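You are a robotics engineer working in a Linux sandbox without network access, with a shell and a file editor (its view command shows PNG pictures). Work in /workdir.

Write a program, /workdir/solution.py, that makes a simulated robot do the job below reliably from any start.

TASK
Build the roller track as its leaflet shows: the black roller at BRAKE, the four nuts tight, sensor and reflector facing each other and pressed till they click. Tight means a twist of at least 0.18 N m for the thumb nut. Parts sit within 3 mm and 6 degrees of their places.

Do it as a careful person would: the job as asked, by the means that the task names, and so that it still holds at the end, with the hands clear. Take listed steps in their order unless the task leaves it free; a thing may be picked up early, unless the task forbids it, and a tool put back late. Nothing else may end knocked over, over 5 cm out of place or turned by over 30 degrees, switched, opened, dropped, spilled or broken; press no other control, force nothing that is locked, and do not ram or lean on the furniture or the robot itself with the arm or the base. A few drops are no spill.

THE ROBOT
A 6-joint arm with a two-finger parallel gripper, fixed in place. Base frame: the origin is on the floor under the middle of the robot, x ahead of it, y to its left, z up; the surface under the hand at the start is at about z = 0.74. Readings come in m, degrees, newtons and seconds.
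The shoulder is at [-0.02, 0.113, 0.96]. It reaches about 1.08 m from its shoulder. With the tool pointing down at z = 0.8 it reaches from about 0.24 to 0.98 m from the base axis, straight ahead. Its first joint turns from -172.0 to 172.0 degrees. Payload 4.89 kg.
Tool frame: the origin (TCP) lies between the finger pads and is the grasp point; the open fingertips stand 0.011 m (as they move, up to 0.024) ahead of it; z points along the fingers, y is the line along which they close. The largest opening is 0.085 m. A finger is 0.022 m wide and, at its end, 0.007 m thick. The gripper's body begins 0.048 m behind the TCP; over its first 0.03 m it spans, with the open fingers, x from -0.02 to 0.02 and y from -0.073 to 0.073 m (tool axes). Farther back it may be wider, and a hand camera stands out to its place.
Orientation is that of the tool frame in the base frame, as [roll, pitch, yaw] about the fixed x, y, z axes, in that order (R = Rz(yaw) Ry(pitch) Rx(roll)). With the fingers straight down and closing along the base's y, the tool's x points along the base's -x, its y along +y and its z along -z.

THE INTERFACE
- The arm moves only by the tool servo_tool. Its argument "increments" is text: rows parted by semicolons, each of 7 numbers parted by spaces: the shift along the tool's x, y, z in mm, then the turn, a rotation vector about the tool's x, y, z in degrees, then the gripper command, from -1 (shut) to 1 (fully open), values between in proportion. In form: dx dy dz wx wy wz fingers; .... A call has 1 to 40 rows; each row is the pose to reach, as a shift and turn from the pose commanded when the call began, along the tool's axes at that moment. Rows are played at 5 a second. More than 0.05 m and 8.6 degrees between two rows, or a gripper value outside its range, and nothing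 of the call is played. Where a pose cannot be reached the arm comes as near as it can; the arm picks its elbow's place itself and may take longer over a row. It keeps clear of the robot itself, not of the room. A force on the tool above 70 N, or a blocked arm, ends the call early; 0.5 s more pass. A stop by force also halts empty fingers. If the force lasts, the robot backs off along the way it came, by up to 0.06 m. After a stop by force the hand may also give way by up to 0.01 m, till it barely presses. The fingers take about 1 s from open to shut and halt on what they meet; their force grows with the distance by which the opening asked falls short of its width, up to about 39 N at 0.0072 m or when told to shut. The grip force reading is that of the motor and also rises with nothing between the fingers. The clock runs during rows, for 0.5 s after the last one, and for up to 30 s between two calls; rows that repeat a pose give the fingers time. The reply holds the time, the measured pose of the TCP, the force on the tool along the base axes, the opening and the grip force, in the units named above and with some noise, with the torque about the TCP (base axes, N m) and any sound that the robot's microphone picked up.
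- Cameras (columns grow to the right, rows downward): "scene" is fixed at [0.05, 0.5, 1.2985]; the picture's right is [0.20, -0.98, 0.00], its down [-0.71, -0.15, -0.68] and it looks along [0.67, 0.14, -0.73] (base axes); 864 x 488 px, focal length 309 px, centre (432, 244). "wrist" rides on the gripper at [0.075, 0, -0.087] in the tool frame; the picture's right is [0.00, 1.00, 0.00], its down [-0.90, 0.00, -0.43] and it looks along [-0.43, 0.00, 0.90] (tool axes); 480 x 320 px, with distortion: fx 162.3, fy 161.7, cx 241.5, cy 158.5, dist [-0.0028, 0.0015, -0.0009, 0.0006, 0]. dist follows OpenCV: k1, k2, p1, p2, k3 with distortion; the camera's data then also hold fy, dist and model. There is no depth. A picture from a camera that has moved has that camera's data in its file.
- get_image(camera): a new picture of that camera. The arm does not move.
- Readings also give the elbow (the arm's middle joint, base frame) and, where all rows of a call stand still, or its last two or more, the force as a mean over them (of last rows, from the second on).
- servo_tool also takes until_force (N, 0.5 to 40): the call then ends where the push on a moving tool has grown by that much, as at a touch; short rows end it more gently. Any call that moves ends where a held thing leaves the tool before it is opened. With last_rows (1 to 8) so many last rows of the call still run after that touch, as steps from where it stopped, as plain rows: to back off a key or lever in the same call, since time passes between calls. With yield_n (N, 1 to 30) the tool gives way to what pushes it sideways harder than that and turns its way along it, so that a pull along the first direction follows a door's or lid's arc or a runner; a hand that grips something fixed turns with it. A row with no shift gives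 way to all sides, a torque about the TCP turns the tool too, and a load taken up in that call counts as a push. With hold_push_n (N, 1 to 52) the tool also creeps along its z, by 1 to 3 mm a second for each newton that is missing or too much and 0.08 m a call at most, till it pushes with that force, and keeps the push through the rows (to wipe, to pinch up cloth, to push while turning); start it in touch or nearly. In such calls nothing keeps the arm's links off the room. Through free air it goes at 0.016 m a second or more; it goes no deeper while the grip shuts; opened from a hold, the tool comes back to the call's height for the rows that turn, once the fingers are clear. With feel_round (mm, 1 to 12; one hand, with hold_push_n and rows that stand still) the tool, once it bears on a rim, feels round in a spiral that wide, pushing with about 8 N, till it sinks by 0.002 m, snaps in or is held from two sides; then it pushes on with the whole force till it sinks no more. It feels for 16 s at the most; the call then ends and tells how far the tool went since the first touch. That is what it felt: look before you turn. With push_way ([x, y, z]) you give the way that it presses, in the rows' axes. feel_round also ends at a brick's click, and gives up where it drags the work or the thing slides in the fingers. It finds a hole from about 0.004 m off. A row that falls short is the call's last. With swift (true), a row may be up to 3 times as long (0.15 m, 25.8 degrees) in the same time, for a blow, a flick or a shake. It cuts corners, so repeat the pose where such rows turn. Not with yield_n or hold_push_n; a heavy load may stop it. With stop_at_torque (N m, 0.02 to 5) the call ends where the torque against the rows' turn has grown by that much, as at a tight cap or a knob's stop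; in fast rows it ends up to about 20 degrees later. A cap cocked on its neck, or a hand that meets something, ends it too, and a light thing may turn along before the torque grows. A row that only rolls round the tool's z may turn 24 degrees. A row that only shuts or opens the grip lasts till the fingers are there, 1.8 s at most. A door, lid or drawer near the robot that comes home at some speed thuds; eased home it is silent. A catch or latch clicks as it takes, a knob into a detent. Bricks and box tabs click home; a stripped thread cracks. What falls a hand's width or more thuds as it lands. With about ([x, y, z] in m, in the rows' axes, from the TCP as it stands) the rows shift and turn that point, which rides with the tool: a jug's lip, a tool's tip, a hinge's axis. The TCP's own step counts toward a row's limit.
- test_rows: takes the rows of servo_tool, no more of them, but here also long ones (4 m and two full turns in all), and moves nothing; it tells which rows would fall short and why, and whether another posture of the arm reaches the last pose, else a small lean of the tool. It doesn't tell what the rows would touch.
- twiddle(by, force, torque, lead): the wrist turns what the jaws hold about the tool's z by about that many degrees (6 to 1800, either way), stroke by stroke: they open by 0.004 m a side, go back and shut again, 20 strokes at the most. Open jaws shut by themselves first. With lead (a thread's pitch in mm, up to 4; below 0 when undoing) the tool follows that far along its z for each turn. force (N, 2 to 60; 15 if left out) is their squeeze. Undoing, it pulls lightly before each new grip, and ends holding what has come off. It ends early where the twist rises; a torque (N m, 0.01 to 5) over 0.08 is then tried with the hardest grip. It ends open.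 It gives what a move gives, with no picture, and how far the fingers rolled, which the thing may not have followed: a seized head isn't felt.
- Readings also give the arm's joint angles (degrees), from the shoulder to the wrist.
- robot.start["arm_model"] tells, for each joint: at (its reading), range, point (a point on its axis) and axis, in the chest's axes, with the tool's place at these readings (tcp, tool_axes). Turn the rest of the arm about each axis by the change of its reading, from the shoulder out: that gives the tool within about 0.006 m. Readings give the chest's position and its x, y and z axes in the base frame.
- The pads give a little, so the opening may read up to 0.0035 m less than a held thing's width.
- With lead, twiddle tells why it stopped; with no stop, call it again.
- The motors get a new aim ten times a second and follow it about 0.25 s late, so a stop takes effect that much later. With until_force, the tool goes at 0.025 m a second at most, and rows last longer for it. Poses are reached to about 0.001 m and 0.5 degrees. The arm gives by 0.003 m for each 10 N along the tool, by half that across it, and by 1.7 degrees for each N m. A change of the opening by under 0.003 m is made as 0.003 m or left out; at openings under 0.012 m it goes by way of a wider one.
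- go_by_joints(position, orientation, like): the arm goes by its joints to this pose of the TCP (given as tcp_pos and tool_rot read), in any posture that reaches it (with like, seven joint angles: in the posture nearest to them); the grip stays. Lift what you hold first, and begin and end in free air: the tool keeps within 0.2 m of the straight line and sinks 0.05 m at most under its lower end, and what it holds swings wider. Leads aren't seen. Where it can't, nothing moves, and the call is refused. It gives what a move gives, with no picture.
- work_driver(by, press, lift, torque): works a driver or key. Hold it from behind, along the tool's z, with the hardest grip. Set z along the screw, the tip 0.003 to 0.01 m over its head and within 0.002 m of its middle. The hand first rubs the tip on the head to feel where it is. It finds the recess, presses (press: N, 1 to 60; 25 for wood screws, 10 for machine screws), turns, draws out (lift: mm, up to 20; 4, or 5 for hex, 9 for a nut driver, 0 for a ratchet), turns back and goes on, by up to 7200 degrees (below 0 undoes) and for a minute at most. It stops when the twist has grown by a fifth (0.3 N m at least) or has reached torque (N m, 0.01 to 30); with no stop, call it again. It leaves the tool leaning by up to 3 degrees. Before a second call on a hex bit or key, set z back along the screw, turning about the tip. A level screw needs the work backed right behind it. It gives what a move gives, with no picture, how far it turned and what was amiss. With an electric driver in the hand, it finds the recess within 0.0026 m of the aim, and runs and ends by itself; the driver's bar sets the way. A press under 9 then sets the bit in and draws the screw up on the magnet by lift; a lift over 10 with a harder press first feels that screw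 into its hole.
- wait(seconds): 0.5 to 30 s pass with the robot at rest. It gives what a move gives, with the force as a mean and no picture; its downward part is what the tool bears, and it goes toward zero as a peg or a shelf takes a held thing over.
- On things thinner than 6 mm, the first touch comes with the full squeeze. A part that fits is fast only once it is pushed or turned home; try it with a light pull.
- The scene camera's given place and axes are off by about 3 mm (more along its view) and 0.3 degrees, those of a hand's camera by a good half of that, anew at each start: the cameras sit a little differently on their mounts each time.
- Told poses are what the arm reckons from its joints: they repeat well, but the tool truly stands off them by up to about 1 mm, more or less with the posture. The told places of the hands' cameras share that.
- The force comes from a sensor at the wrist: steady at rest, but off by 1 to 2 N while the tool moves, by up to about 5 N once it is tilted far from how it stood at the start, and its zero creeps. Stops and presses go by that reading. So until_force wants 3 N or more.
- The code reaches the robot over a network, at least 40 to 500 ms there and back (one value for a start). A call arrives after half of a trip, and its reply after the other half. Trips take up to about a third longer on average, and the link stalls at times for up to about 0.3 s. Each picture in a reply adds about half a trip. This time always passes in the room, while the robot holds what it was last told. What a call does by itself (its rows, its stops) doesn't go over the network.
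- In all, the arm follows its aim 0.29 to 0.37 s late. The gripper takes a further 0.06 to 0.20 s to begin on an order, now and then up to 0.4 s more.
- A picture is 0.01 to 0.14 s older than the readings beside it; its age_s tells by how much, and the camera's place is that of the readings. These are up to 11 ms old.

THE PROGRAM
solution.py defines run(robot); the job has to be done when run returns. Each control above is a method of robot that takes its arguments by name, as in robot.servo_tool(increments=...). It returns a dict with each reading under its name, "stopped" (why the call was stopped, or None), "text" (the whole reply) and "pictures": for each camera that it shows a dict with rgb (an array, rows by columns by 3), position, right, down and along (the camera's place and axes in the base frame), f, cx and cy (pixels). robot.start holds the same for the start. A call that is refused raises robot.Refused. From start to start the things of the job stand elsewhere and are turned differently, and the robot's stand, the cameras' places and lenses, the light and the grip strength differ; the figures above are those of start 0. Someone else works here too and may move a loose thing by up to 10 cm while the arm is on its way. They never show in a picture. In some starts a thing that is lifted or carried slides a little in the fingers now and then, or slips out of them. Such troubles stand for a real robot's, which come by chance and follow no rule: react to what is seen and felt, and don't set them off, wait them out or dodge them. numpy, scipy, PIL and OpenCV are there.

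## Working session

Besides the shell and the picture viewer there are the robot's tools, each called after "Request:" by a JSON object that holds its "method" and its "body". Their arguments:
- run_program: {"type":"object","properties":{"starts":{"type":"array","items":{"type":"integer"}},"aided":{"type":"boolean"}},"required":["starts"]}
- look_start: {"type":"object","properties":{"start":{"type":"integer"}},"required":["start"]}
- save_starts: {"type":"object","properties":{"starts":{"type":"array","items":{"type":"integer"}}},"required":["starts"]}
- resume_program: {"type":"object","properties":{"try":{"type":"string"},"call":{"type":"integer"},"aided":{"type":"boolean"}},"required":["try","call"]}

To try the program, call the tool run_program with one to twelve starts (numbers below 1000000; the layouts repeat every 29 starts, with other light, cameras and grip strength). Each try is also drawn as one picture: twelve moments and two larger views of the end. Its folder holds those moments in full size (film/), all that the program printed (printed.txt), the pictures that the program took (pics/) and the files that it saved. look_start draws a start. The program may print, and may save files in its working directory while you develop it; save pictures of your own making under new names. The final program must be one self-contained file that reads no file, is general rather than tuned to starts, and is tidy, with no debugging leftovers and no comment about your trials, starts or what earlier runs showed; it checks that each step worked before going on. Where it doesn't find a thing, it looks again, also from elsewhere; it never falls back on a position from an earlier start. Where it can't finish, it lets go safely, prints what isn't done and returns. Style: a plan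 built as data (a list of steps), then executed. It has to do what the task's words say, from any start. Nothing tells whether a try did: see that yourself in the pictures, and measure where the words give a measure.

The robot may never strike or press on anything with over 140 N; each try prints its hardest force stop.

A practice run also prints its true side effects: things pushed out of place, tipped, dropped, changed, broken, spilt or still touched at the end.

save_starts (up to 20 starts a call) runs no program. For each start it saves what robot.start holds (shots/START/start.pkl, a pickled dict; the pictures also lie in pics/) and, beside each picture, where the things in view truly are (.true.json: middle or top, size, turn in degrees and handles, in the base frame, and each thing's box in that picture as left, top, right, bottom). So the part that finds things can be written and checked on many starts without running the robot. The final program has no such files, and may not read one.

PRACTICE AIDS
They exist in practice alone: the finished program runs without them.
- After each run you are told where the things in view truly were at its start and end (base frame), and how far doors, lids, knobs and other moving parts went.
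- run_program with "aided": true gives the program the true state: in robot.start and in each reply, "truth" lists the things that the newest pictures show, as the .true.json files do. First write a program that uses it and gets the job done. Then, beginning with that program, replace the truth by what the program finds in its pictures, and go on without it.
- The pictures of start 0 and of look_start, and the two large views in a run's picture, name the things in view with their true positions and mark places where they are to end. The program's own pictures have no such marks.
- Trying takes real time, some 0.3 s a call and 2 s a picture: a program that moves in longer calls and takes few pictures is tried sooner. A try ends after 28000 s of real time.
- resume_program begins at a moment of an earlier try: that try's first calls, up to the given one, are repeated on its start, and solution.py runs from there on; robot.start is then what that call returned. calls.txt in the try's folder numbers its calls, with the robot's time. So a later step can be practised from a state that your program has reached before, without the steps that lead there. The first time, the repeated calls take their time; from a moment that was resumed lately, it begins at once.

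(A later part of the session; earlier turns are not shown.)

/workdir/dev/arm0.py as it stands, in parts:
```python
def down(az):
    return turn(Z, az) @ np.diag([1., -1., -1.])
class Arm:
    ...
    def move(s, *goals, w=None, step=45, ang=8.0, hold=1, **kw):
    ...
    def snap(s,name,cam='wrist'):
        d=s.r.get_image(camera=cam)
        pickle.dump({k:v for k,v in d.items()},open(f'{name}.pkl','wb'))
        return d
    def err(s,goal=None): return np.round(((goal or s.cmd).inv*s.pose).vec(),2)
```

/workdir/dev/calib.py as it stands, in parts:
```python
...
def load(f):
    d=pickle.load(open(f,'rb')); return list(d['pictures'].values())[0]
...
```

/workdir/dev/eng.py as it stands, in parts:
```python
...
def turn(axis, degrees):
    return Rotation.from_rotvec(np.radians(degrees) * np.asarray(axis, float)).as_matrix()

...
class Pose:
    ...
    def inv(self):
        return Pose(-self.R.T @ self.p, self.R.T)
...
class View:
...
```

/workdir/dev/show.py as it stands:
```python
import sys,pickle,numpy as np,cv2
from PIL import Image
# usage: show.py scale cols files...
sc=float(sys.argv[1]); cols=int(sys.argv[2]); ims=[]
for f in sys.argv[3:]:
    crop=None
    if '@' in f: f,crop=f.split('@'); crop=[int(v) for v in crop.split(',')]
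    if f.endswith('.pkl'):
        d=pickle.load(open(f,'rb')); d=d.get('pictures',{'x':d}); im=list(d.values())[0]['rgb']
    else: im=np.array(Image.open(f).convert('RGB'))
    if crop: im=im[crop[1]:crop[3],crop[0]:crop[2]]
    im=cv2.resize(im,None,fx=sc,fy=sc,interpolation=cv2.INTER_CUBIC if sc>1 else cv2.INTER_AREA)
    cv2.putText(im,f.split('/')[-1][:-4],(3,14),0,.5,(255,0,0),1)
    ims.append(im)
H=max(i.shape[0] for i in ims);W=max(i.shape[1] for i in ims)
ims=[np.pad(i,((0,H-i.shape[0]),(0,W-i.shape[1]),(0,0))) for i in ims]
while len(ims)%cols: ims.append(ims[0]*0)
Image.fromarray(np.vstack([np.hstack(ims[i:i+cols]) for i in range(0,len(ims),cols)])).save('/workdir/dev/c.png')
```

```bash
cd /workdir/runs/006*/; python3 - <<'E'
import pickle,cv2,numpy as np
from PIL import Image
ims=[]
for w in (85,60,45,30,16,0):
    im=list(pickle.load(open(f'w{w:02d}.pkl','rb'))['pictures'].values())[0]['rgb']
    im=(255*(im/255.)**.6).astype(np.uint8)[140:]
    im=cv2.resize(im,None,fx=2,fy=2,interpolation=cv2.INTER_CUBIC)
    for x in range(0,480,20):
        for y in range(140,320,20): cv2.circle(im,(2*x,2*(y-140)),1,(255,0,0),-1)
        cv2.putText(im,str(x),(2*x,12),0,.4,(255,0,0))
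    for y in range(160,320,20): cv2.putText(im,str(y),(2,2*(y-140)),0,.4,(255,0,0))
    ims.append(im)
Image.fromarray(np.vstack([np.hstack(ims[i:i+2]) for i in (0,2,4)])).save('/workdir/dev/c.png')
E
```

```text
(no output)
```

View /workdir/dev/c.png

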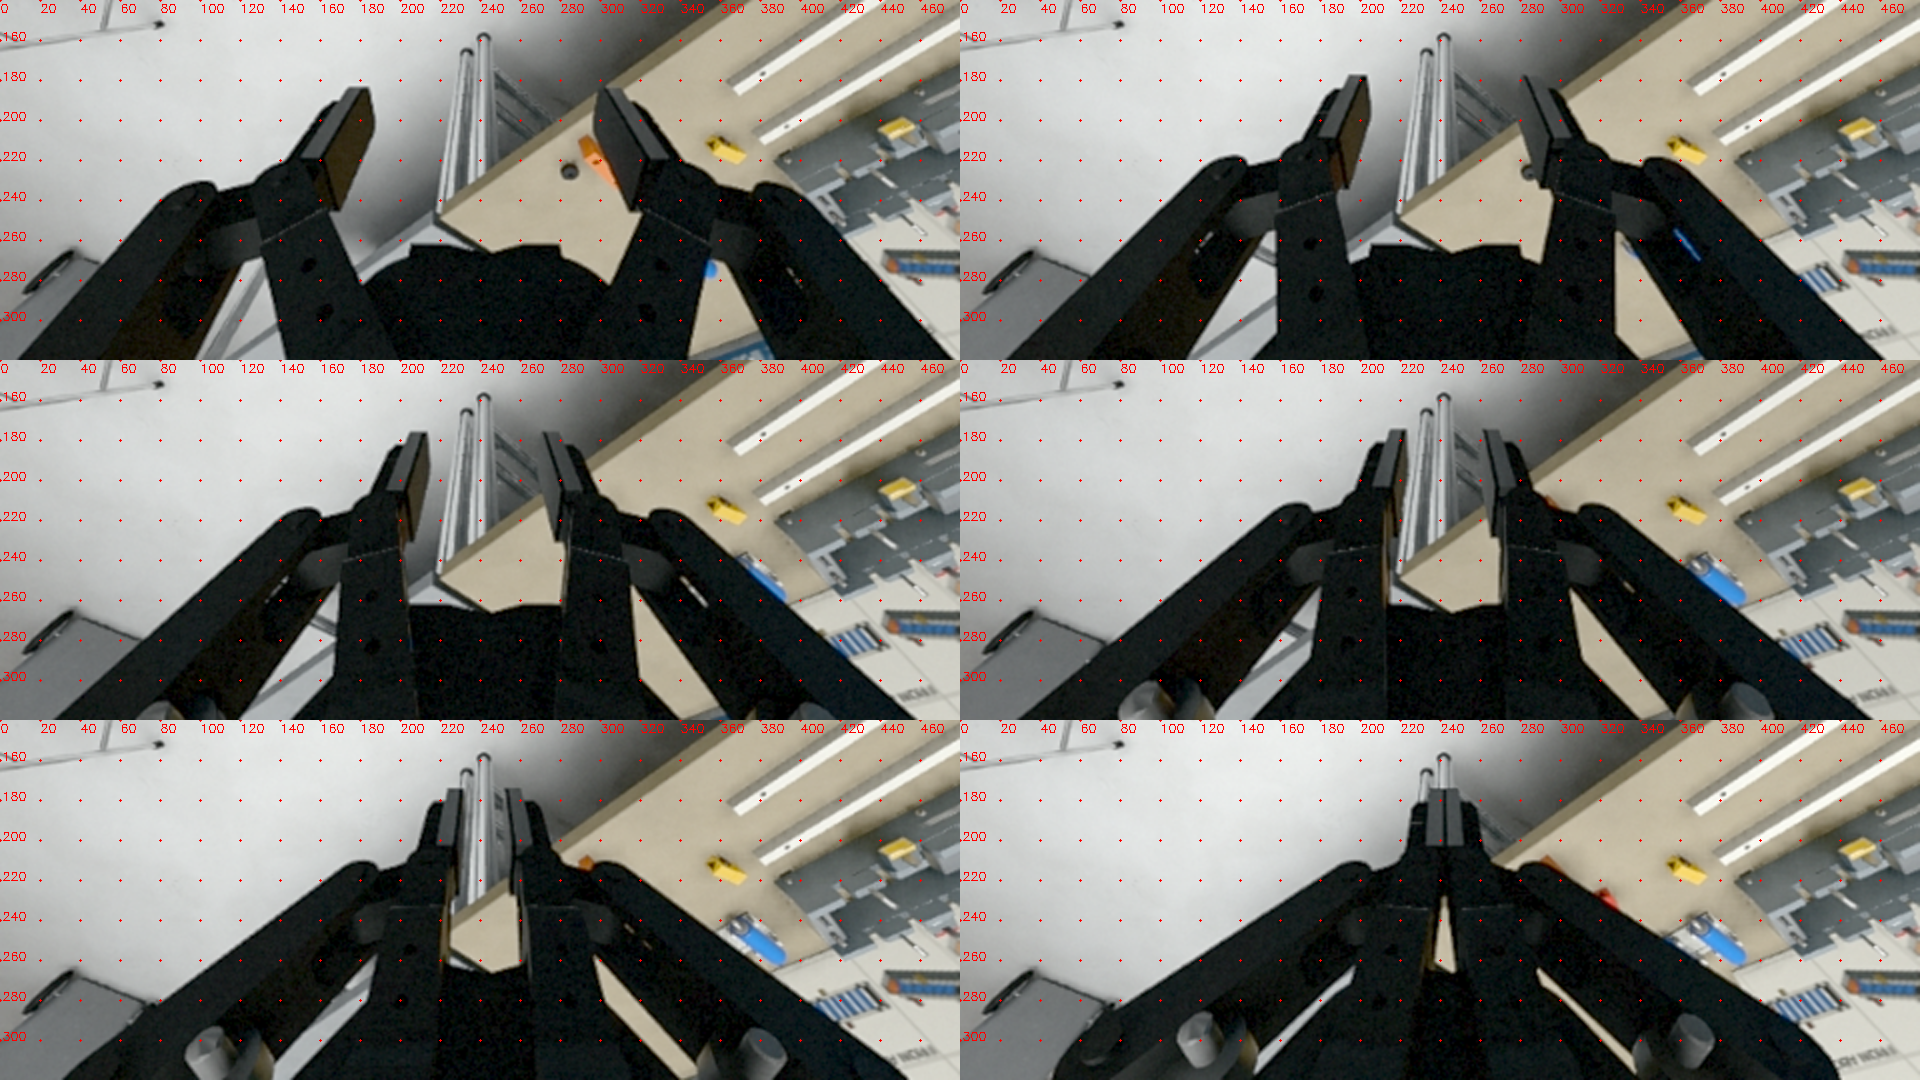

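```bash
cd /workdir; cat > dev/e4.py <<'E'
def run(robot):
    a=Arm(robot)
    T=robot.start['truth']; pickle.dump(T,open('truth.pkl','wb'))
    fr=[t for t in T if t['name']=='track frame'][0]
    yaw=fr['yaw'] if fr['yaw']<45 else fr['yaw']-180
    W=Pose((fr['centre'][0]*1000,fr['centre'][1]*1000,740),turn(Z,yaw))
    CAM=np.array([75,0,-87.]); AL=np.array([-0.431,0,0.902]); k=[0]
    def view(tgt,az,dist,pitch=0,low=False):
        R=down(az)@turn(Y,pitch); g=Pose(np.array(tgt)-R@(CAM+AL*dist),R)
        if low: a.move(g,hold=2)
        else: a.move(Pose(np.r_[a.cmd.p[:2],max(a.cmd.p[2],900)],a.cmd.R),Pose(np.r_[g.p[:2],max(g.p[2],900)],R),g,hold=2)
        d=a.snap(f'v{k[0]:02d}'); k[0]+=1; pickle.dump(a.d['tcp_pos']+a.d['tool_rot'],open(f'p{k[0]-1:02d}.pkl','wb'))
        return View(d['pictures']['wrist'])
    near=yaw+270
    view(W((0,60,0)),near,500,5)
    view(W((-280,0,0)),near,360,10)
    view(W((0,20,60)),near-30,270,15)
    view(W((0,20,60)),near+30,270,15)
    view(W((0,-67,40)),near+4,230,-25)
    v=view(W((330,-20,0)),near,360,10)
    c=v.rgb.astype(float)+4
    spots=[]
    for m in ((c[...,0]>1.9*c[...,1])&(c[...,2]>0.72*c[...,1])&(c[...,0]>70),(c[...,1]>1.7*c[...,2])&(c[...,0]<1.5*c[...,1])&(c[...,0]>70)):
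        n,lab,st,cen=cv2.connectedComponentsWithStats(m.astype(np.uint8)); best=None
        for i in range(1,n):
            d=v.told.R@np.r_[(cen[i]-v.K[:2,2])/v.K[0,0],1]; p=v.told.p+d*(755-v.told.p[2])/d[2]; q=W.inv(p)
            if 130<q[0]<600 and -330<q[1]<110 and (best is None or st[i,4]>best[0]): best=(st[i,4],p)
        if best: spots.append(best[1]); print(best[0],np.round(W.inv(best[1])))
    for p in spots:
        view(p,near-60,190,0); view(p,near+30,190,0,low=True)
E
cat dev/eng.py dev/arm0.py dev/e4.py > solution.py
```

```text
(no output)
```

Request:
{"method": "run_program", "body": {"starts": [1,2,3,4,5,6], "aided": true}}

```text
start 1: the program ran to its end; ended at 30 s after 20 calls; force stops 0; side effects: none; picture: runs/007_start1/film.png
truly, at the start (base frame, m): track frame middle [0.576, 0.683, 0.784], turned -47.0 degrees; black brake roller middle [0.268, 0.886, 0.761], turned -7.0 degrees; blue roller middle [0.149, 0.9, 0.761], turned -7.0 degrees; blue roller middle [0.209, 0.893, 0.761], turned -7.0 degrees; blue roller middle [0.328, 0.879, 0.761], turned -7.0 degrees; blue roller middle [0.813, 0.538, 0.761], turned -42.0 degrees; blue roller middle [0.857, 0.498, 0.761], turned -42.0 degrees; blue roller middle [0.902, 0.458, 0.761], turned -42.0 degrees; guide rail middle [0.4, 0.513, 0.748], turned -44.0 degrees; guide rail middle [0.464, 0.542, 0.748], turned 128.0 degrees; end stop middle [0.524, 0.356, 0.758], turned -66.0 degrees; thumb nut middle [0.28, 0.705, 0.747], turned -65.0 degrees; thumb nut middle [0.644, 0.349, 0.747], turned -66.0 degrees; thumb nut middle [0.244, 0.646, 0.747], turned 127.0 degrees; thumb nut middle [0.77, 0.354, 0.747], turned 84.0 degrees; light sensor middle [0.694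, 0.396, 0.751], turned 25.0 degrees
truly, at the end (base frame, m): track frame middle [0.576, 0.683, 0.784], turned -47.0 degrees; black brake roller middle [0.268, 0.886, 0.761], turned -7.0 degrees; blue roller middle [0.149, 0.9, 0.761], turned -7.0 degrees; blue roller middle [0.209, 0.893, 0.761], turned -7.0 degrees; blue roller middle [0.328, 0.879, 0.761], turned -7.0 degrees; blue roller middle [0.813, 0.538, 0.761], turned -42.0 degrees; blue roller middle [0.857, 0.498, 0.761], turned -42.0 degrees; blue roller middle [0.902, 0.458, 0.761], turned -42.0 degrees; guide rail middle [0.4, 0.513, 0.748], turned -44.0 degrees; guide rail middle [0.464, 0.542, 0.748], turned 128.0 degrees; end stop middle [0.524, 0.356, 0.758], turned -66.0 degrees; thumb nut middle [0.28, 0.705, 0.747], turned -65.0 degrees; thumb nut middle [0.644, 0.349, 0.747], turned -66.0 degrees; thumb nut middle [0.244, 0.646, 0.747], turned 127.0 degrees; thumb nut middle [0.77, 0.354, 0.747], turned 84.0 degrees; light sensor middle [0.694, 0.396, 0.751], turned 25.0 degrees
161 [ 248. -109.   15.]
37 [ 301. -112.   15.]

start 2: the program ran to its end; ended at 32 s after 20 calls; force stops 0; side effects: none; picture: runs/007_start2/film.png
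truly, at the start (base frame, m): track frame middle [0.659, 0.539, 0.784], turned 135.0 degrees; black brake roller middle [0.42, 0.749, 0.761], turned -38.0 degrees; blue roller middle [0.325, 0.823, 0.761], turned -38.0 degrees; blue roller middle [0.373, 0.786, 0.761], turned -38.0 degrees; blue roller middle [0.467, 0.712, 0.761], turned -38.0 degrees; blue roller middle [0.838, 0.332, 0.761], turned -35.0 degrees; blue roller middle [0.887, 0.297, 0.761], turned -35.0 degrees; blue roller middle [0.936, 0.263, 0.761], turned -35.0 degrees; guide rail middle [0.484, 0.366, 0.748], turned -43.0 degrees; guide rail middle [0.521, 0.461, 0.748], turned -47.0 degrees; end stop middle [0.744, 0.252, 0.758], turned 103.0 degrees; thumb nut middle [0.271, 0.514, 0.747], turned -89.0 degrees; thumb nut middle [0.697, 0.135, 0.747], turned 27.0 degrees; thumb nut middle [0.333, 0.564, 0.747], turned -11.0 degrees; thumb nut middle [0.925, 0.149, 0.747], turned 7.0 degrees; light sensor middle [0.655, 0.283, 0.751], turned -104.0 degrees
truly, at the end (base frame, m): track frame middle [0.659, 0.539, 0.784], turned 135.0 degrees; black brake roller middle [0.42, 0.749, 0.761], turned -38.0 degrees; blue roller middle [0.325, 0.823, 0.761], turned -38.0 degrees; blue roller middle [0.373, 0.786, 0.761], turned -38.0 degrees; blue roller middle [0.467, 0.712, 0.761], turned -38.0 degrees; blue roller middle [0.838, 0.332, 0.761], turned -35.0 degrees; blue roller middle [0.887, 0.297, 0.761], turned -35.0 degrees; blue roller middle [0.936, 0.263, 0.761], turned -35.0 degrees; guide rail middle [0.484, 0.366, 0.748], turned -43.0 degrees; guide rail middle [0.521, 0.461, 0.748], turned -47.0 degrees; end stop middle [0.744, 0.252, 0.758], turned 103.0 degrees; thumb nut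 middle [0.271, 0.514, 0.747], turned -89.0 degrees; thumb nut middle [0.697, 0.135, 0.747], turned 27.0 degrees; thumb nut middle [0.333, 0.564, 0.747], turned -11.0 degrees; thumb nut middle [0.925, 0.149, 0.747], turned 7.0 degrees; light sensor middle [0.655, 0.283, 0.751], turned -104.0 degrees
143 [ 354. -193.   15.]
166 [ 175. -185.   15.]

start 3: the program ran to its end; ended at 35 s after 20 calls; force stops 0; side effects: none; picture: runs/007_start3/film.png
truly, at the start (base frame, m): track frame middle [0.604, 0.46, 0.784], turned 129.0 degrees; black brake roller middle [0.385, 0.729, 0.761], turned -40.0 degrees; blue roller middle [0.292, 0.806, 0.761], turned -40.0 degrees; blue roller middle [0.338, 0.768, 0.761], turned -40.0 degrees; blue roller middle [0.431, 0.691, 0.761], turned -40.0 degrees; blue roller middle [0.8, 0.312, 0.761], turned -49.0 degrees; blue roller middle [0.839, 0.267, 0.761], turned -49.0 degrees; blue roller middle [0.878, 0.221, 0.761], turned -49.0 degrees; guide rail middle [0.475, 0.323, 0.748], turned -44.0 degrees; guide rail middle [0.491, 0.357, 0.748], turned -46.0 degrees; end stop middle [0.985, 0.136, 0.758], turned 76.0 degrees; thumb nut middle [0.252, 0.534, 0.747], turned 144.0 degrees; thumb nut middle [0.717, 0.042, 0.747], turned 135.0 degrees; thumb nut middle [0.324, 0.54, 0.747], turned 142.0 degrees; thumb nut middle [0.679, 0.105, 0.747], turned -152.0 degrees; light sensor middle [0.643, 0.184, 0.751], turned 91.0 degrees
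truly, at the end (base frame, m): track frame middle [0.604, 0.46, 0.784], turned 129.0 degrees; black brake roller middle [0.385, 0.729, 0.761], turned -40.0 degrees; blue roller middle [0.292, 0.806, 0.761], turned -40.0 degrees; blue roller middle [0.338, 0.768, 0.761], turned -40.0 degrees; blue roller middle [0.431, 0.691, 0.761], turned -40.0 degrees; blue roller middle [0.8, 0.312, 0.761], turned -49.0 degrees; blue roller middle [0.839, 0.267, 0.761], turned -49.0 degrees; blue roller middle [0.878, 0.221, 0.761], turned -49.0 degrees; guide rail middle [0.475, 0.323, 0.748], turned -44.0 degrees; guide rail middle [0.491, 0.357, 0.748], turned -46.0 degrees; end stop middle [0.985, 0.136, 0.758], turned 76.0 degrees; thumb nut middle [0.252, 0.534, 0.747], turned 144.0 degrees; thumb nut middle [0.717, 0.042, 0.747], turned 135.0 degrees; thumb nut middle [0.324, 0.54, 0.747], turned 142.0 degrees; thumb nut middle [0.679, 0.105, 0.747], turned -152.0 degrees; light sensor middle [0.643, 0.184, 0.751], turned 91.0 degrees
60 [286. -71.  15.]
137 [ 243. -143.   15.]

start 4: the program ran to its end; ended at 36 s after 20 calls; force stops 0; side effects: none; picture: runs/007_start4/film.png
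truly, at the start (base frame, m): track frame middle [0.704, 0.518, 0.784], turned -48.0 degrees; black brake roller middle [0.501, 0.755, 0.761], turned -32.0 degrees; blue roller middle [0.4, 0.819, 0.761], turned -32.0 degrees; blue roller middle [0.451, 0.787, 0.761], turned -32.0 degrees; blue roller middle [0.552, 0.722, 0.761], turned -32.0 degrees; blue roller middle [0.931, 0.384, 0.761], turned -48.0 degrees; blue roller middle [0.971, 0.34, 0.761], turned -48.0 degrees; blue roller middle [1.011, 0.296, 0.761], turned -48.0 degrees; guide rail middle [0.511, 0.389, 0.748], turned -43.0 degrees; guide rail middle [0.503, 0.479, 0.748], turned -45.0 degrees; end stop middle [0.808, 0.033, 0.758], turned 37.0 degrees; thumb nut middle [0.359, 0.524, 0.747], turned -66.0 degrees; thumb nut middle [0.859, 0.124, 0.747], turned -107.0 degrees; thumb nut middle [0.403, 0.68, 0.747], turned 172.0 degrees; thumb nut middle [0.765, 0.161, 0.747], turned 3.0 degrees; light sensor middle [0.743, 0.266, 0.751], turned -175.0 degrees
truly, at the end (base frame, m): track frame middle [0.704, 0.518, 0.784], turned -48.0 degrees; black brake roller middle [0.501, 0.755, 0.761], turned -32.0 degrees; blue roller middle [0.4, 0.819, 0.761], turned -32.0 degrees; blue roller middle [0.451, 0.787, 0.761], turned -32.0 degrees; blue roller middle [0.552, 0.722, 0.761], turned -32.0 degrees; blue roller middle [0.931, 0.384, 0.761], turned -48.0 degrees; blue roller middle [0.971, 0.34, 0.761], turned -48.0 degrees; blue roller middle [1.011, 0.296, 0.761], turned -48.0 degrees; guide rail middle [0.511, 0.389, 0.748], turned -43.0 degrees; guide rail middle [0.503, 0.479, 0.748], turned -45.0 degrees; thumb nut middle [0.359, 0.524, 0.747], turned -66.0 degrees; thumb nut middle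 [0.859, 0.124, 0.747], turned -107.0 degrees; thumb nut middle [0.403, 0.68, 0.747], turned 172.0 degrees; thumb nut middle [0.765, 0.161, 0.747], turned 3.0 degrees; light sensor middle [0.743, 0.266, 0.751], turned -175.0 degrees; reflector middle [0.827, 0.319, 0.75], turned -126.0 degrees
41 [236. -35.  15.]
208 [ 212. -144.   15.]

start 5: the program ran to its end; ended at 33 s after 20 calls; force stops 0; side effects: none; picture: runs/007_start5/film.png
truly, at the start (base frame, m): track frame middle [0.569, 0.521, 0.784], turned -44.0 degrees; black brake roller middle [0.253, 0.738, 0.761], turned -53.0 degrees; blue roller middle [0.181, 0.834, 0.761], turned -53.0 degrees; blue roller middle [0.217, 0.786, 0.761], turned -53.0 degrees; blue roller middle [0.289, 0.69, 0.761], turned -53.0 degrees; blue roller middle [0.833, 0.412, 0.761], turned -67.0 degrees; blue roller middle [0.856, 0.357, 0.761], turned -67.0 degrees; blue roller middle [0.879, 0.302, 0.761], turned -67.0 degrees; guide rail middle [0.448, 0.327, 0.748], turned 135.0 degrees; guide rail middle [0.445, 0.428, 0.748], turned -43.0 degrees; end stop middle [0.675, 0.135, 0.758], turned -52.0 degrees; thumb nut middle [0.27, 0.553, 0.747], turned 18.0 degrees; thumb nut middle [0.857, 0.117, 0.747], turned 29.0 degrees; thumb nut middle [0.365, 0.672, 0.747], turned 130.0 degrees; thumb nut middle [0.752, 0.276, 0.747], turned -97.0 degrees; light sensor middle [0.588, 0.262, 0.751], turned 43.0 degrees
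truly, at the end (base frame, m): track frame middle [0.569, 0.521, 0.784], turned -44.0 degrees; black brake roller middle [0.253, 0.738, 0.761], turned -53.0 degrees; blue roller middle [0.181, 0.834, 0.761], turned -53.0 degrees; blue roller middle [0.217, 0.786, 0.761], turned -53.0 degrees; blue roller middle [0.289, 0.69, 0.761], turned -53.0 degrees; blue roller middle [0.833, 0.412, 0.761], turned -67.0 degrees; blue roller middle [0.856, 0.357, 0.761], turned -67.0 degrees; blue roller middle [0.879, 0.302, 0.761], turned -67.0 degrees; guide rail middle [0.448, 0.327, 0.748], turned 135.0 degrees; guide rail middle [0.445, 0.428, 0.748], turned -43.0 degrees; end stop middle [0.675, 0.135, 0.758], turned -52.0 degrees; thumb nut middle [0.27, 0.553, 0.747], turned 18.0 degrees; thumb nut middle [0.857, 0.117, 0.747], turned 29.0 degrees; thumb nut middle [0.365, 0.672, 0.747], turned 130.0 degrees; thumb nut middle [0.752, 0.276, 0.747], turned -97.0 degrees; light sensor middle [0.588, 0.262, 0.751], turned 43.0 degrees
248 [ 265. -127.   15.]
295 [ 197. -173.   15.]

start 6: the program ran to its end; ended at 39 s after 20 calls; force stops 0; side effects: none; picture: runs/007_start6/film.png
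truly, at the start (base frame, m): track frame middle [0.558, 0.537, 0.784], turned -39.0 degrees; black brake roller middle [0.364, 0.831, 0.761], turned -61.0 degrees; blue roller middle [0.307, 0.936, 0.761], turned -61.0 degrees; blue roller middle [0.335, 0.884, 0.761], turned -61.0 degrees; blue roller middle [0.393, 0.778, 0.761], turned -61.0 degrees; blue roller middle [0.778, 0.362, 0.761], turned -67.0 degrees; blue roller middle [0.801, 0.307, 0.761], turned -67.0 degrees; blue roller middle [0.824, 0.251, 0.761], turned -67.0 degrees; guide rail middle [0.432, 0.31, 0.748], turned -40.0 degrees; guide rail middle [0.419, 0.454, 0.748], turned -43.0 degrees; end stop middle [0.702, 0.123, 0.758], turned 134.0 degrees; thumb nut middle [0.247, 0.549, 0.747], turned 121.0 degrees; thumb nut middle [0.891, 0.149, 0.747], turned 135.0 degrees; thumb nut middle [0.306, 0.49, 0.747], turned 173.0 degrees; thumb nut middle [0.669, 0.173, 0.747], turned 11.0 degrees; light sensor middle [0.656, 0.298, 0.751], turned 72.0 degrees
truly, at the end (base frame, m): track frame middle [0.558, 0.537, 0.784], turned -39.0 degrees; black brake roller middle [0.364, 0.831, 0.761], turned -61.0 degrees; blue roller middle [0.307, 0.936, 0.761], turned -61.0 degrees; blue roller middle [0.335, 0.884, 0.761], turned -61.0 degrees; blue roller middle [0.393, 0.778, 0.761], turned -61.0 degrees; blue roller middle [0.778, 0.362, 0.761], turned -67.0 degrees; blue roller middle [0.801, 0.307, 0.761], turned -67.0 degrees; blue roller middle [0.824, 0.251, 0.761], turned -67.0 degrees; guide rail middle [0.432, 0.31, 0.748], turned -40.0 degrees; guide rail middle [0.419, 0.454, 0.748], turned -43.0 degrees; end stop middle [0.702, 0.123, 0.758], turned 134.0 degrees; thumb nut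 middle [0.247, 0.549, 0.747], turned 121.0 degrees; thumb nut middle [0.891, 0.149, 0.747], turned 135.0 degrees; thumb nut middle [0.306, 0.49, 0.747], turned 173.0 degrees; thumb nut middle [0.669, 0.173, 0.747], turned 11.0 degrees; light sensor middle [0.656, 0.298, 0.751], turned 72.0 degrees
1 [ 374. -258.   15.]
31 [ 239. -124.   15.]
```

```bash
cd /workdir; ls runs
```

```text
002_start1
004_start0
005_start0
006_start0
007_start1
007_start2
007_start3
007_start4
007_start5
007_start6
```

```bash
cd /workdir/runs; python3 ../dev/show.py 2.4 6 $(for s in 1 2 3 4 5 6; do echo 007_start$s/v06.pkl@175,105,305,205; done; for s in 1 2 3 4 5 6; do echo 007_start$s/v07.pkl@175,105,305,205; done; for s in 1 2 3 4 5 6; do echo 007_start$s/v08.pkl@175,105,305,205; done; for s in 1 2 3 4 5 6; do echo 007_start$s/v09.pkl@175,105,305,205; done); cp ../dev/c.png ../dev/c1.png; python3 ../dev/show.py 1.33 3 007_start2/v00.pkl 007_start2/v04.pkl 007_start2/v05.pkl 007_start4/v00.pkl 007_start4/v04.pkl 007_start4/v05.pkl 007_start6/v02.pkl 007_start6/v04.pkl 007_start6/v05.pkl
```

```text
(no output)
```

View /workdir/dev/c1.png

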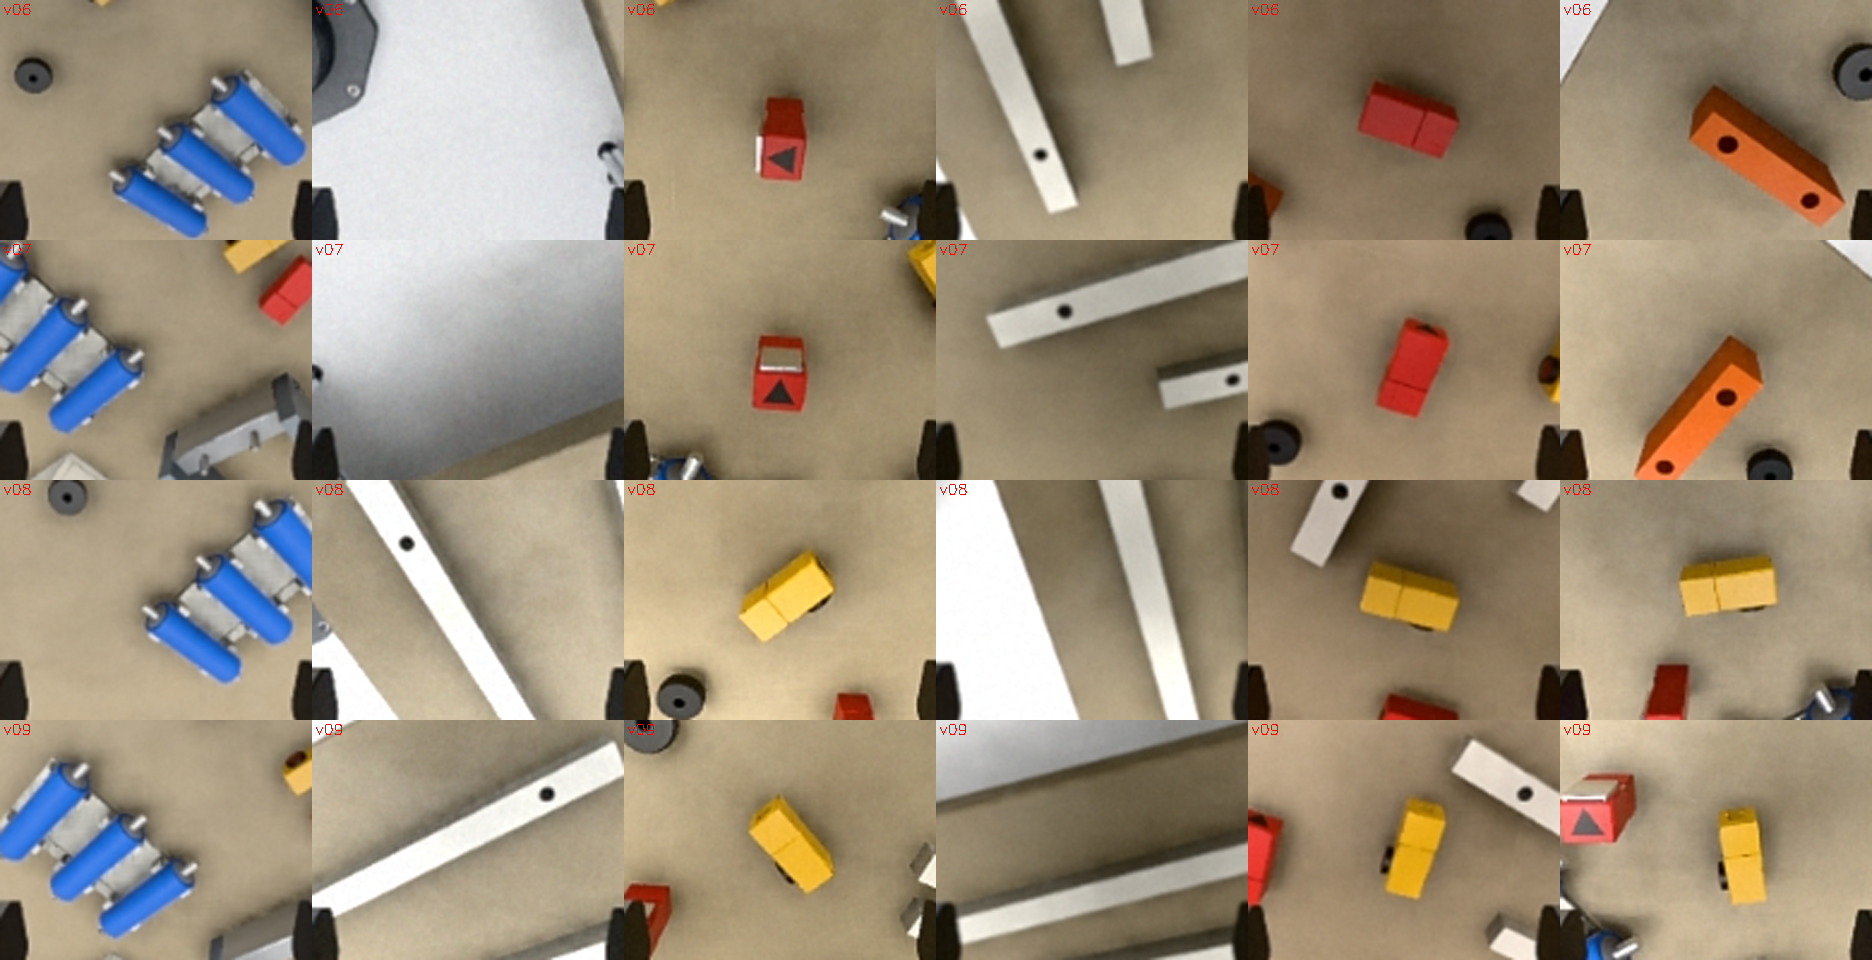

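View /workdir/dev/c.png

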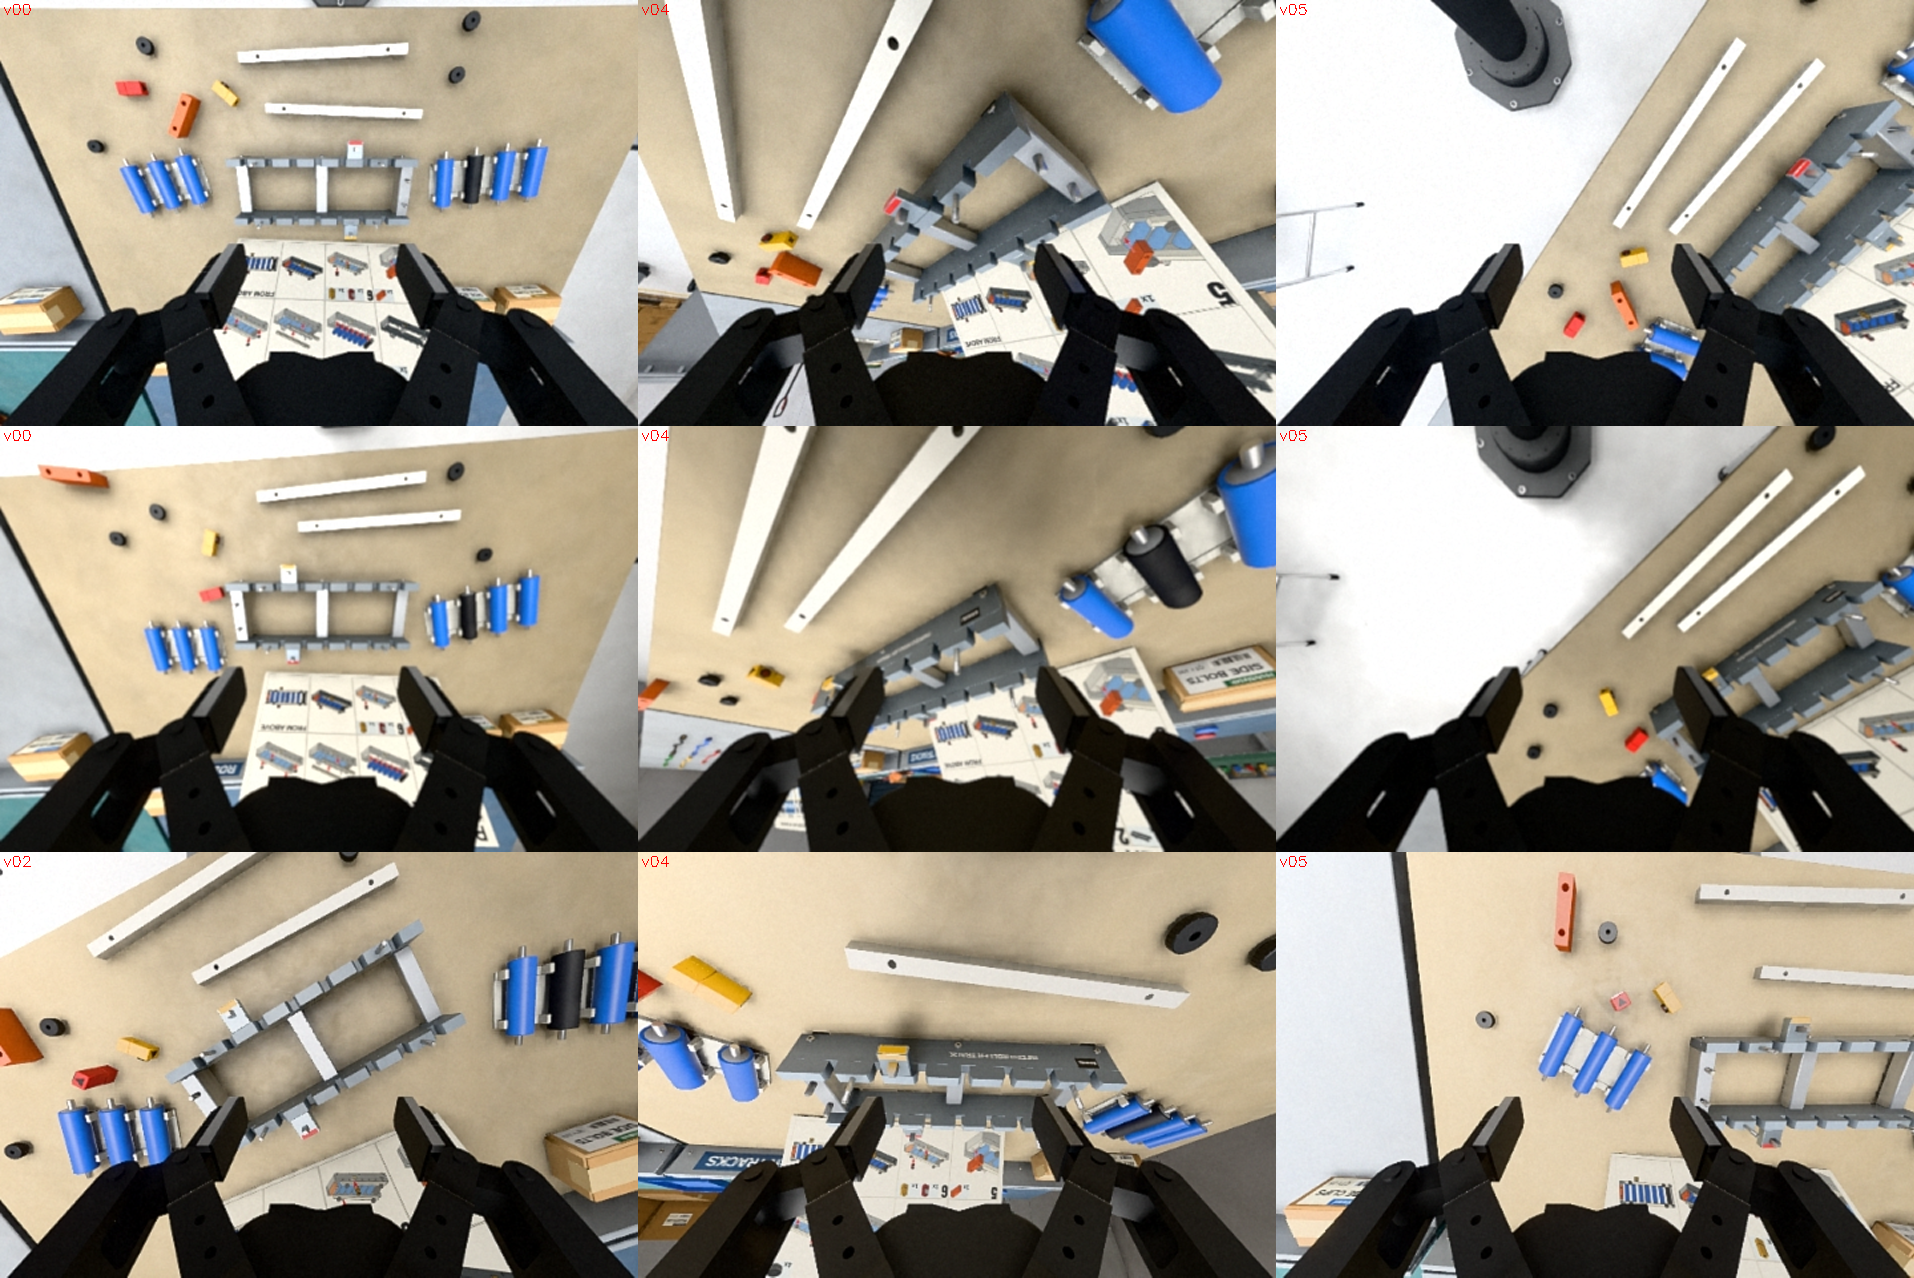

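```bash
cd /workdir; cat > dev/reach.py <<'E'
import json,numpy as np,pickle
for s in range(29):
    d=pickle.load(open(f'shots/{s}/start.pkl','rb')); m=d['arm_model']
    T={}
    for c in ('scene','wrist'):
        for t in json.load(open(f'shots/{s}/pics/000_{c}.true.json'))['things']: T[(t['name'],tuple(t['centre']))]=t
    T=list(T.values()); fr=[t for t in T if t['name']=='track frame'][0]
    ax=(np.array(m['point'][0])+d['chest position'])[:2]*1000
    a=np.radians(fr['yaw']); R=np.array([[np.cos(a),-np.sin(a)],[np.sin(a),np.cos(a)]])
    D=lambda p:int(np.linalg.norm(np.array(fr['centre'][:2])*1000+R@p-ax))
    far=lambda n:max(int(np.linalg.norm(np.array(t['centre'][:2])*1000-ax)) for t in T if n in t['name'])
    P=np.array(m['point'])
    print(s,ax,d['chest position'][2],np.round([np.linalg.norm(P[3]-P[2]),np.linalg.norm(P[4]-P[3]),np.linalg.norm(np.array(m['tcp'])-P[5])],3),'stud',max(D([x,y]) for x in(-123,107) for y in(-60,60)),'peg',max(D([61,y]) for y in(-86,86)),'pins',D([168,0]),'slots',max(D([x,0]) for x in (-146,130)),'| roller',far('roller'),'nut',far('nut'),'stop',far('end'),'sens',far('light'))
E
python3 dev/reach.py; tail -22 runs/007_start4/calls.txt | tr '\n' ';'; python3 - <<'E'
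import pickle
for s in (1,2,4):
  for k in range(6): print(s,k,pickle.load(open(f'/workdir/runs/007_start{s}/p{k:02d}.pkl','rb')))
E
```

```text
0 [59.8  0.2] 0.96 [0.445 0.392 0.262] stud 842 peg 843 pins 762 slots 791 | roller 925 nut 729 stop 568 sens 623
1 [59.9 -0.2] 0.9601 [0.445 0.392 0.262] stud 943 peg 933 pins 843 slots 893 | roller 958 nut 793 stop 585 sens 747
2 [60.1  0. ] 0.9601 [0.445 0.392 0.262] stud 880 peg 890 pins 814 slots 826 | roller 914 nut 877 stop 728 sens 658
3 [60.  -0.1] 0.96 [0.445 0.392 0.262] stud 781 peg 801 pins 735 slots 726 | roller 847 nut 658 stop 934 sens 611
4 [60.  0.] 0.9599 [0.445 0.392 0.262] stud 898 peg 917 pins 852 slots 843 | roller 996 nut 808 stop 748 sens 732
5 [60.   0.1] 0.9602 [0.445 0.392 0.262] stud 797 peg 816 pins 748 slots 741 | roller 875 nut 805 stop 629 sens 589
6 [60.  0.] 0.9599 [0.445 0.392 0.262] stud 805 peg 824 pins 762 slots 752 | roller 968 nut 844 stop 653 sens 666
7 [60.  0.] 0.9601 [0.445 0.392 0.262] stud 902 peg 884 pins 789 slots 855 | roller 918 nut 729 stop 718 sens 617
8 [60.1  0. ] 0.96 [0.445 0.392 0.262] stud 918 peg 937 pins 871 slots 863 | roller 1044 nut 848 stop 719 sens 775
9 [60.1 -0.1] 0.9601 [0.445 0.392 0.262] stud 821 peg 826 pins 747 slots 769 | roller 874 nut 736 stop 556 sens 638
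10 [60.1  0. ] 0.9601 [0.445 0.392 0.262] stud 882 peg 901 pins 836 slots 827 | roller 978 nut 800 stop 690 sens 835
11 [60.  -0.1] 0.9599 [0.445 0.392 0.262] stud 802 peg 819 pins 761 slots 750 | roller 877 nut 801 stop 592 sens 658
12 [60.   0.3] 0.96 [0.445 0.392 0.262] stud 854 peg 874 pins 806 slots 798 | roller 976 nut 770 stop 605 sens 662
13 [59.9 -0.1] 0.96 [0.445 0.392 0.262] stud 807 peg 799 pins 713 slots 758 | roller 922 nut 702 stop 556 sens 612
14 [59.9  0. ] 0.9598 [0.445 0.392 0.262] stud 824 peg 834 pins 759 slots 770 | roller 850 nut 783 stop 778 sens 611
15 [60.1  0.1] 0.96 [0.445 0.392 0.262] stud 835 peg 836 pins 755 slots 784 | roller 963 nut 689 stop 522 sens 550
16 [60.  0.] 0.9599 [0.445 0.392 0.262] stud 857 peg 875 pins 811 slots 802 | roller 938 nut 761 stop 685 sens 634
17 [60.1  0. ] 0.9599 [0.445 0.392 0.262] stud 863 peg 882 pins 818 slots 809 | roller 982 nut 746 stop 859 sens 662
18 [60.2  0. ] 0.9601 [0.445 0.392 0.262] stud 812 peg 807 pins 724 slots 761 | roller 982 nut 722 stop 651 sens 572
19 [59.8  0.1] 0.96 [0.445 0.392 0.262] stud 828 peg 842 pins 769 slots 773 | roller 892 nut 694 stop 845 sens 573
20 [60.  0.] 0.9598 [0.445 0.392 0.262] stud 913 peg 931 pins 868 slots 859 | roller 957 nut 847 stop 651 sens 703
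21 [60.  0.] 0.9599 [0.445 0.392 0.262] stud 862 peg 882 pins 815 slots 807 | roller 994 nut 939 stop 695 sens 739
22 [60.2  0. ] 0.96 [0.445 0.392 0.262] stud 838 peg 856 pins 794 slots 784 | roller 950 nut 831 stop 682 sens 663
23 [59.8  0.1] 0.96 [0.445 0.392 0.262] stud 740 peg 728 pins 643 slots 692 | roller 923 nut 751 stop 630 sens 658
24 [59.9 -0.1] 0.9599 [0.445 0.392 0.262] stud 808 peg 826 pins 756 slots 753 | roller 886 nut 731 stop 858 sens 614
25 [59.9  0. ] 0.9601 [0.445 0.392 0.262] stud 846 peg 866 pins 798 slots 790 | roller 887 nut 749 stop 685 sens 666
26 [60.  0.] 0.96 [0.445 0.392 0.262] stud 865 peg 884 pins 820 slots 811 | roller 920 nut 726 stop 923 sens 660
27 [60.   0.1] 0.96 [0.445 0.392 0.262] stud 932 peg 922 pins 833 slots 882 | roller 990 nut 731 stop 593 sens 781
28 [60.1  0. ] 0.9601 [0.445 0.392 0.262] stud 886 peg 895 pins 818 slots 832 | roller 957 nut 825 stop 659 sens 794
1 4.4 s servo_tool;2 4.6 s get_image;3 7.9 s servo_tool;4 8.1 s get_image;5 10.5 s servo_tool;6 10.7 s get_image;7 12.3 s servo_tool;8 12.5 s get_image;9 15.7 s servo_tool;10 15.9 s get_image;11 19.4 s servo_tool;12 19.6 s get_image;13 23.2 s servo_tool;14 23.4 s get_image;15 27.2 s servo_tool;16 27.4 s get_image;17 32.0 s servo_tool;18 32.2 s get_image;19 36.0 s servo_tool;20 36.2 s get_image;1 0 [0.5357, 0.646, 1.1139, 179.9, -4.5, -138.2]
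1 1 [0.5084, 0.675, 1.0947, -179.8, -5.0, -138.3]
1 2 [0.582, 0.6195, 1.0865, 178.7, -6.4, -147.5]
1 3 [0.5813, 0.6194, 1.087, -173.1, -9.4, -89.3]
1 4 [0.5225, 0.4847, 0.9829, -175.4, 32.7, -111.7]
1 5 [0.8038, 0.4012, 1.1085, -176.6, 1.6, -117.7]
2 0 [0.6248, 0.5052, 1.1147, -179.9, -5.1, -135.1]
2 1 [0.434, 0.7103, 0.988, 179.8, -10.1, -135.1]
2 2 [0.6734, 0.5531, 0.962, -179.9, -14.8, -164.9]
2 3 [0.6727, 0.5521, 0.9618, 180.0, -14.7, -161.4]
2 4 [0.5144, 0.5783, 0.8783, 179.6, 25.4, 172.5]
2 5 [0.5308, 0.2441, 0.9857, 179.7, -9.8, 168.8]
4 0 [0.6684, 0.4856, 1.1149, -179.9, -5.1, -138.2]
4 1 [0.4893, 0.7006, 0.9884, 179.9, -9.9, -138.2]
4 2 [0.6604, 0.5717, 0.9679, 179.5, -13.5, -160.5]
4 3 [0.6584, 0.5707, 0.9679, 179.9, -12.9, -149.4]
4 4 [0.5012, 0.565, 0.8795, 178.7, 26.7, -176.0]
4 5 [0.5834, 0.2395, 0.985, 178.9, -8.4, -179.1]
```

```bash
cd /workdir; cat > dev/e5.py <<'E'
def run(robot):
    a=Arm(robot)
    F=Pose((537.46,592.75,740),turn(Z,-45.57))
    def at(x,y,z,az=-90): return F*Pose((x,y,z),down(az))
    a.move(at(0,0,200),w=45)
    a.move(at(0,0,33),step=20)
    d=a.move(a.cmd,w=0,hold=0); print(d['grip_width'],d['grasp_force'],d['force'],a.err())
    for k in range(1,9):
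        d=a.move(at(0,-2*k,33),step=1,hold=2); print(k,np.round(F.inv(a.pose.p),2),np.round(F.R.T@d['force'],1),d['stopped'])
        if np.linalg.norm(d['force'])>30: break
    a.move(a.cmd,w=45,hold=3); a.move(at(0,0,200)); a.snap('x')
E
cat dev/eng.py dev/arm0.py dev/e5.py > solution.py
```

```text
(no output)
```

Request:
{"method": "run_program", "body": {"starts": [0], "aided": true}}

```text
start 0: the program ran to its end; ended at 22 s after 14 calls; force stops 0; side effects: none; picture: runs/008_start0/film.png
truly, at the start (base frame, m): track frame middle [0.537, 0.594, 0.784], turned -45.0 degrees; black brake roller middle [0.337, 0.845, 0.761], turned -32.0 degrees; blue roller middle [0.235, 0.909, 0.761], turned -32.0 degrees; blue roller middle [0.286, 0.877, 0.761], turned -32.0 degrees; blue roller middle [0.388, 0.813, 0.761], turned -32.0 degrees; blue roller middle [0.722, 0.424, 0.761], turned -40.0 degrees; blue roller middle [0.769, 0.386, 0.761], turned -40.0 degrees; blue roller middle [0.815, 0.347, 0.761], turned -40.0 degrees; guide rail middle [0.375, 0.417, 0.748], turned -43.0 degrees; guide rail middle [0.456, 0.478, 0.748], turned -42.0 degrees; end stop middle [0.603, 0.167, 0.758], turned -47.0 degrees; thumb nut middle [0.179, 0.547, 0.747], turned -147.0 degrees; thumb nut middle [0.631, 0.126, 0.747], turned 108.0 degrees; thumb nut middle [0.31, 0.631, 0.747], turned -115.0 degrees; thumb nut middle [0.735, 0.276, 0.747], turned 18.0 degrees; light sensor middle [0.584, 0.337, 0.751], turned -131.0 degrees
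truly, at the end (base frame, m): track frame middle [0.529, 0.586, 0.784], turned -45.0 degrees; black brake roller middle [0.337, 0.845, 0.761], turned -32.0 degrees; blue roller middle [0.235, 0.909, 0.761], turned -32.0 degrees; blue roller middle [0.286, 0.877, 0.761], turned -32.0 degrees; blue roller middle [0.388, 0.813, 0.761], turned -32.0 degrees; blue roller middle [0.722, 0.424, 0.761], turned -40.0 degrees; blue roller middle [0.769, 0.386, 0.761], turned -40.0 degrees; blue roller middle [0.815, 0.347, 0.761], turned -40.0 degrees; guide rail middle [0.375, 0.417, 0.748], turned -43.0 degrees; guide rail middle [0.456, 0.478, 0.748], turned -42.0 degrees; end stop middle [0.603, 0.167, 0.758], turned -47.0 degrees; thumb nut middle [0.179, 0.547, 0.747], turned -147.0 degrees; thumb nut middle [0.631, 0.126, 0.747], turned 108.0 degrees; thumb nut middle [0.31, 0.631, 0.747], turned -115.0 degrees; thumb nut middle [0.735, 0.276, 0.747], turned 18.0 degrees; light sensor middle [0.584, 0.337, 0.751], turned -131.0 degrees
0.0241 38.9 [-1.5, 2.8, 1.1] [-0.34  1.14 -0.2  -0.1  -0.    0.03]
1 [-1.14  0.19 33.2 ] [-2.8  7.   0.2] None
2 [-1.06 -0.3  33.2 ] [-2.8 12.4  0.2] None
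3 [-0.69 -2.63 33.4 ] [-3.  12.5  0.2] None
4 [-0.53 -4.18 33.5 ] [-3.5 13.8  0. ] None
5 [-0.37 -6.3  33.4 ] [-1.8 13.8  0. ] None
6 [-0.07 -8.   33.4 ] [-1.5 13.6 -0.2] None
7 [ -0.05 -10.26  33.5 ] [-2.  13.7 -0.1] None
8 [-3.000e-02 -1.196e+01  3.370e+01] [-1.8 13.5  0.1] None
```

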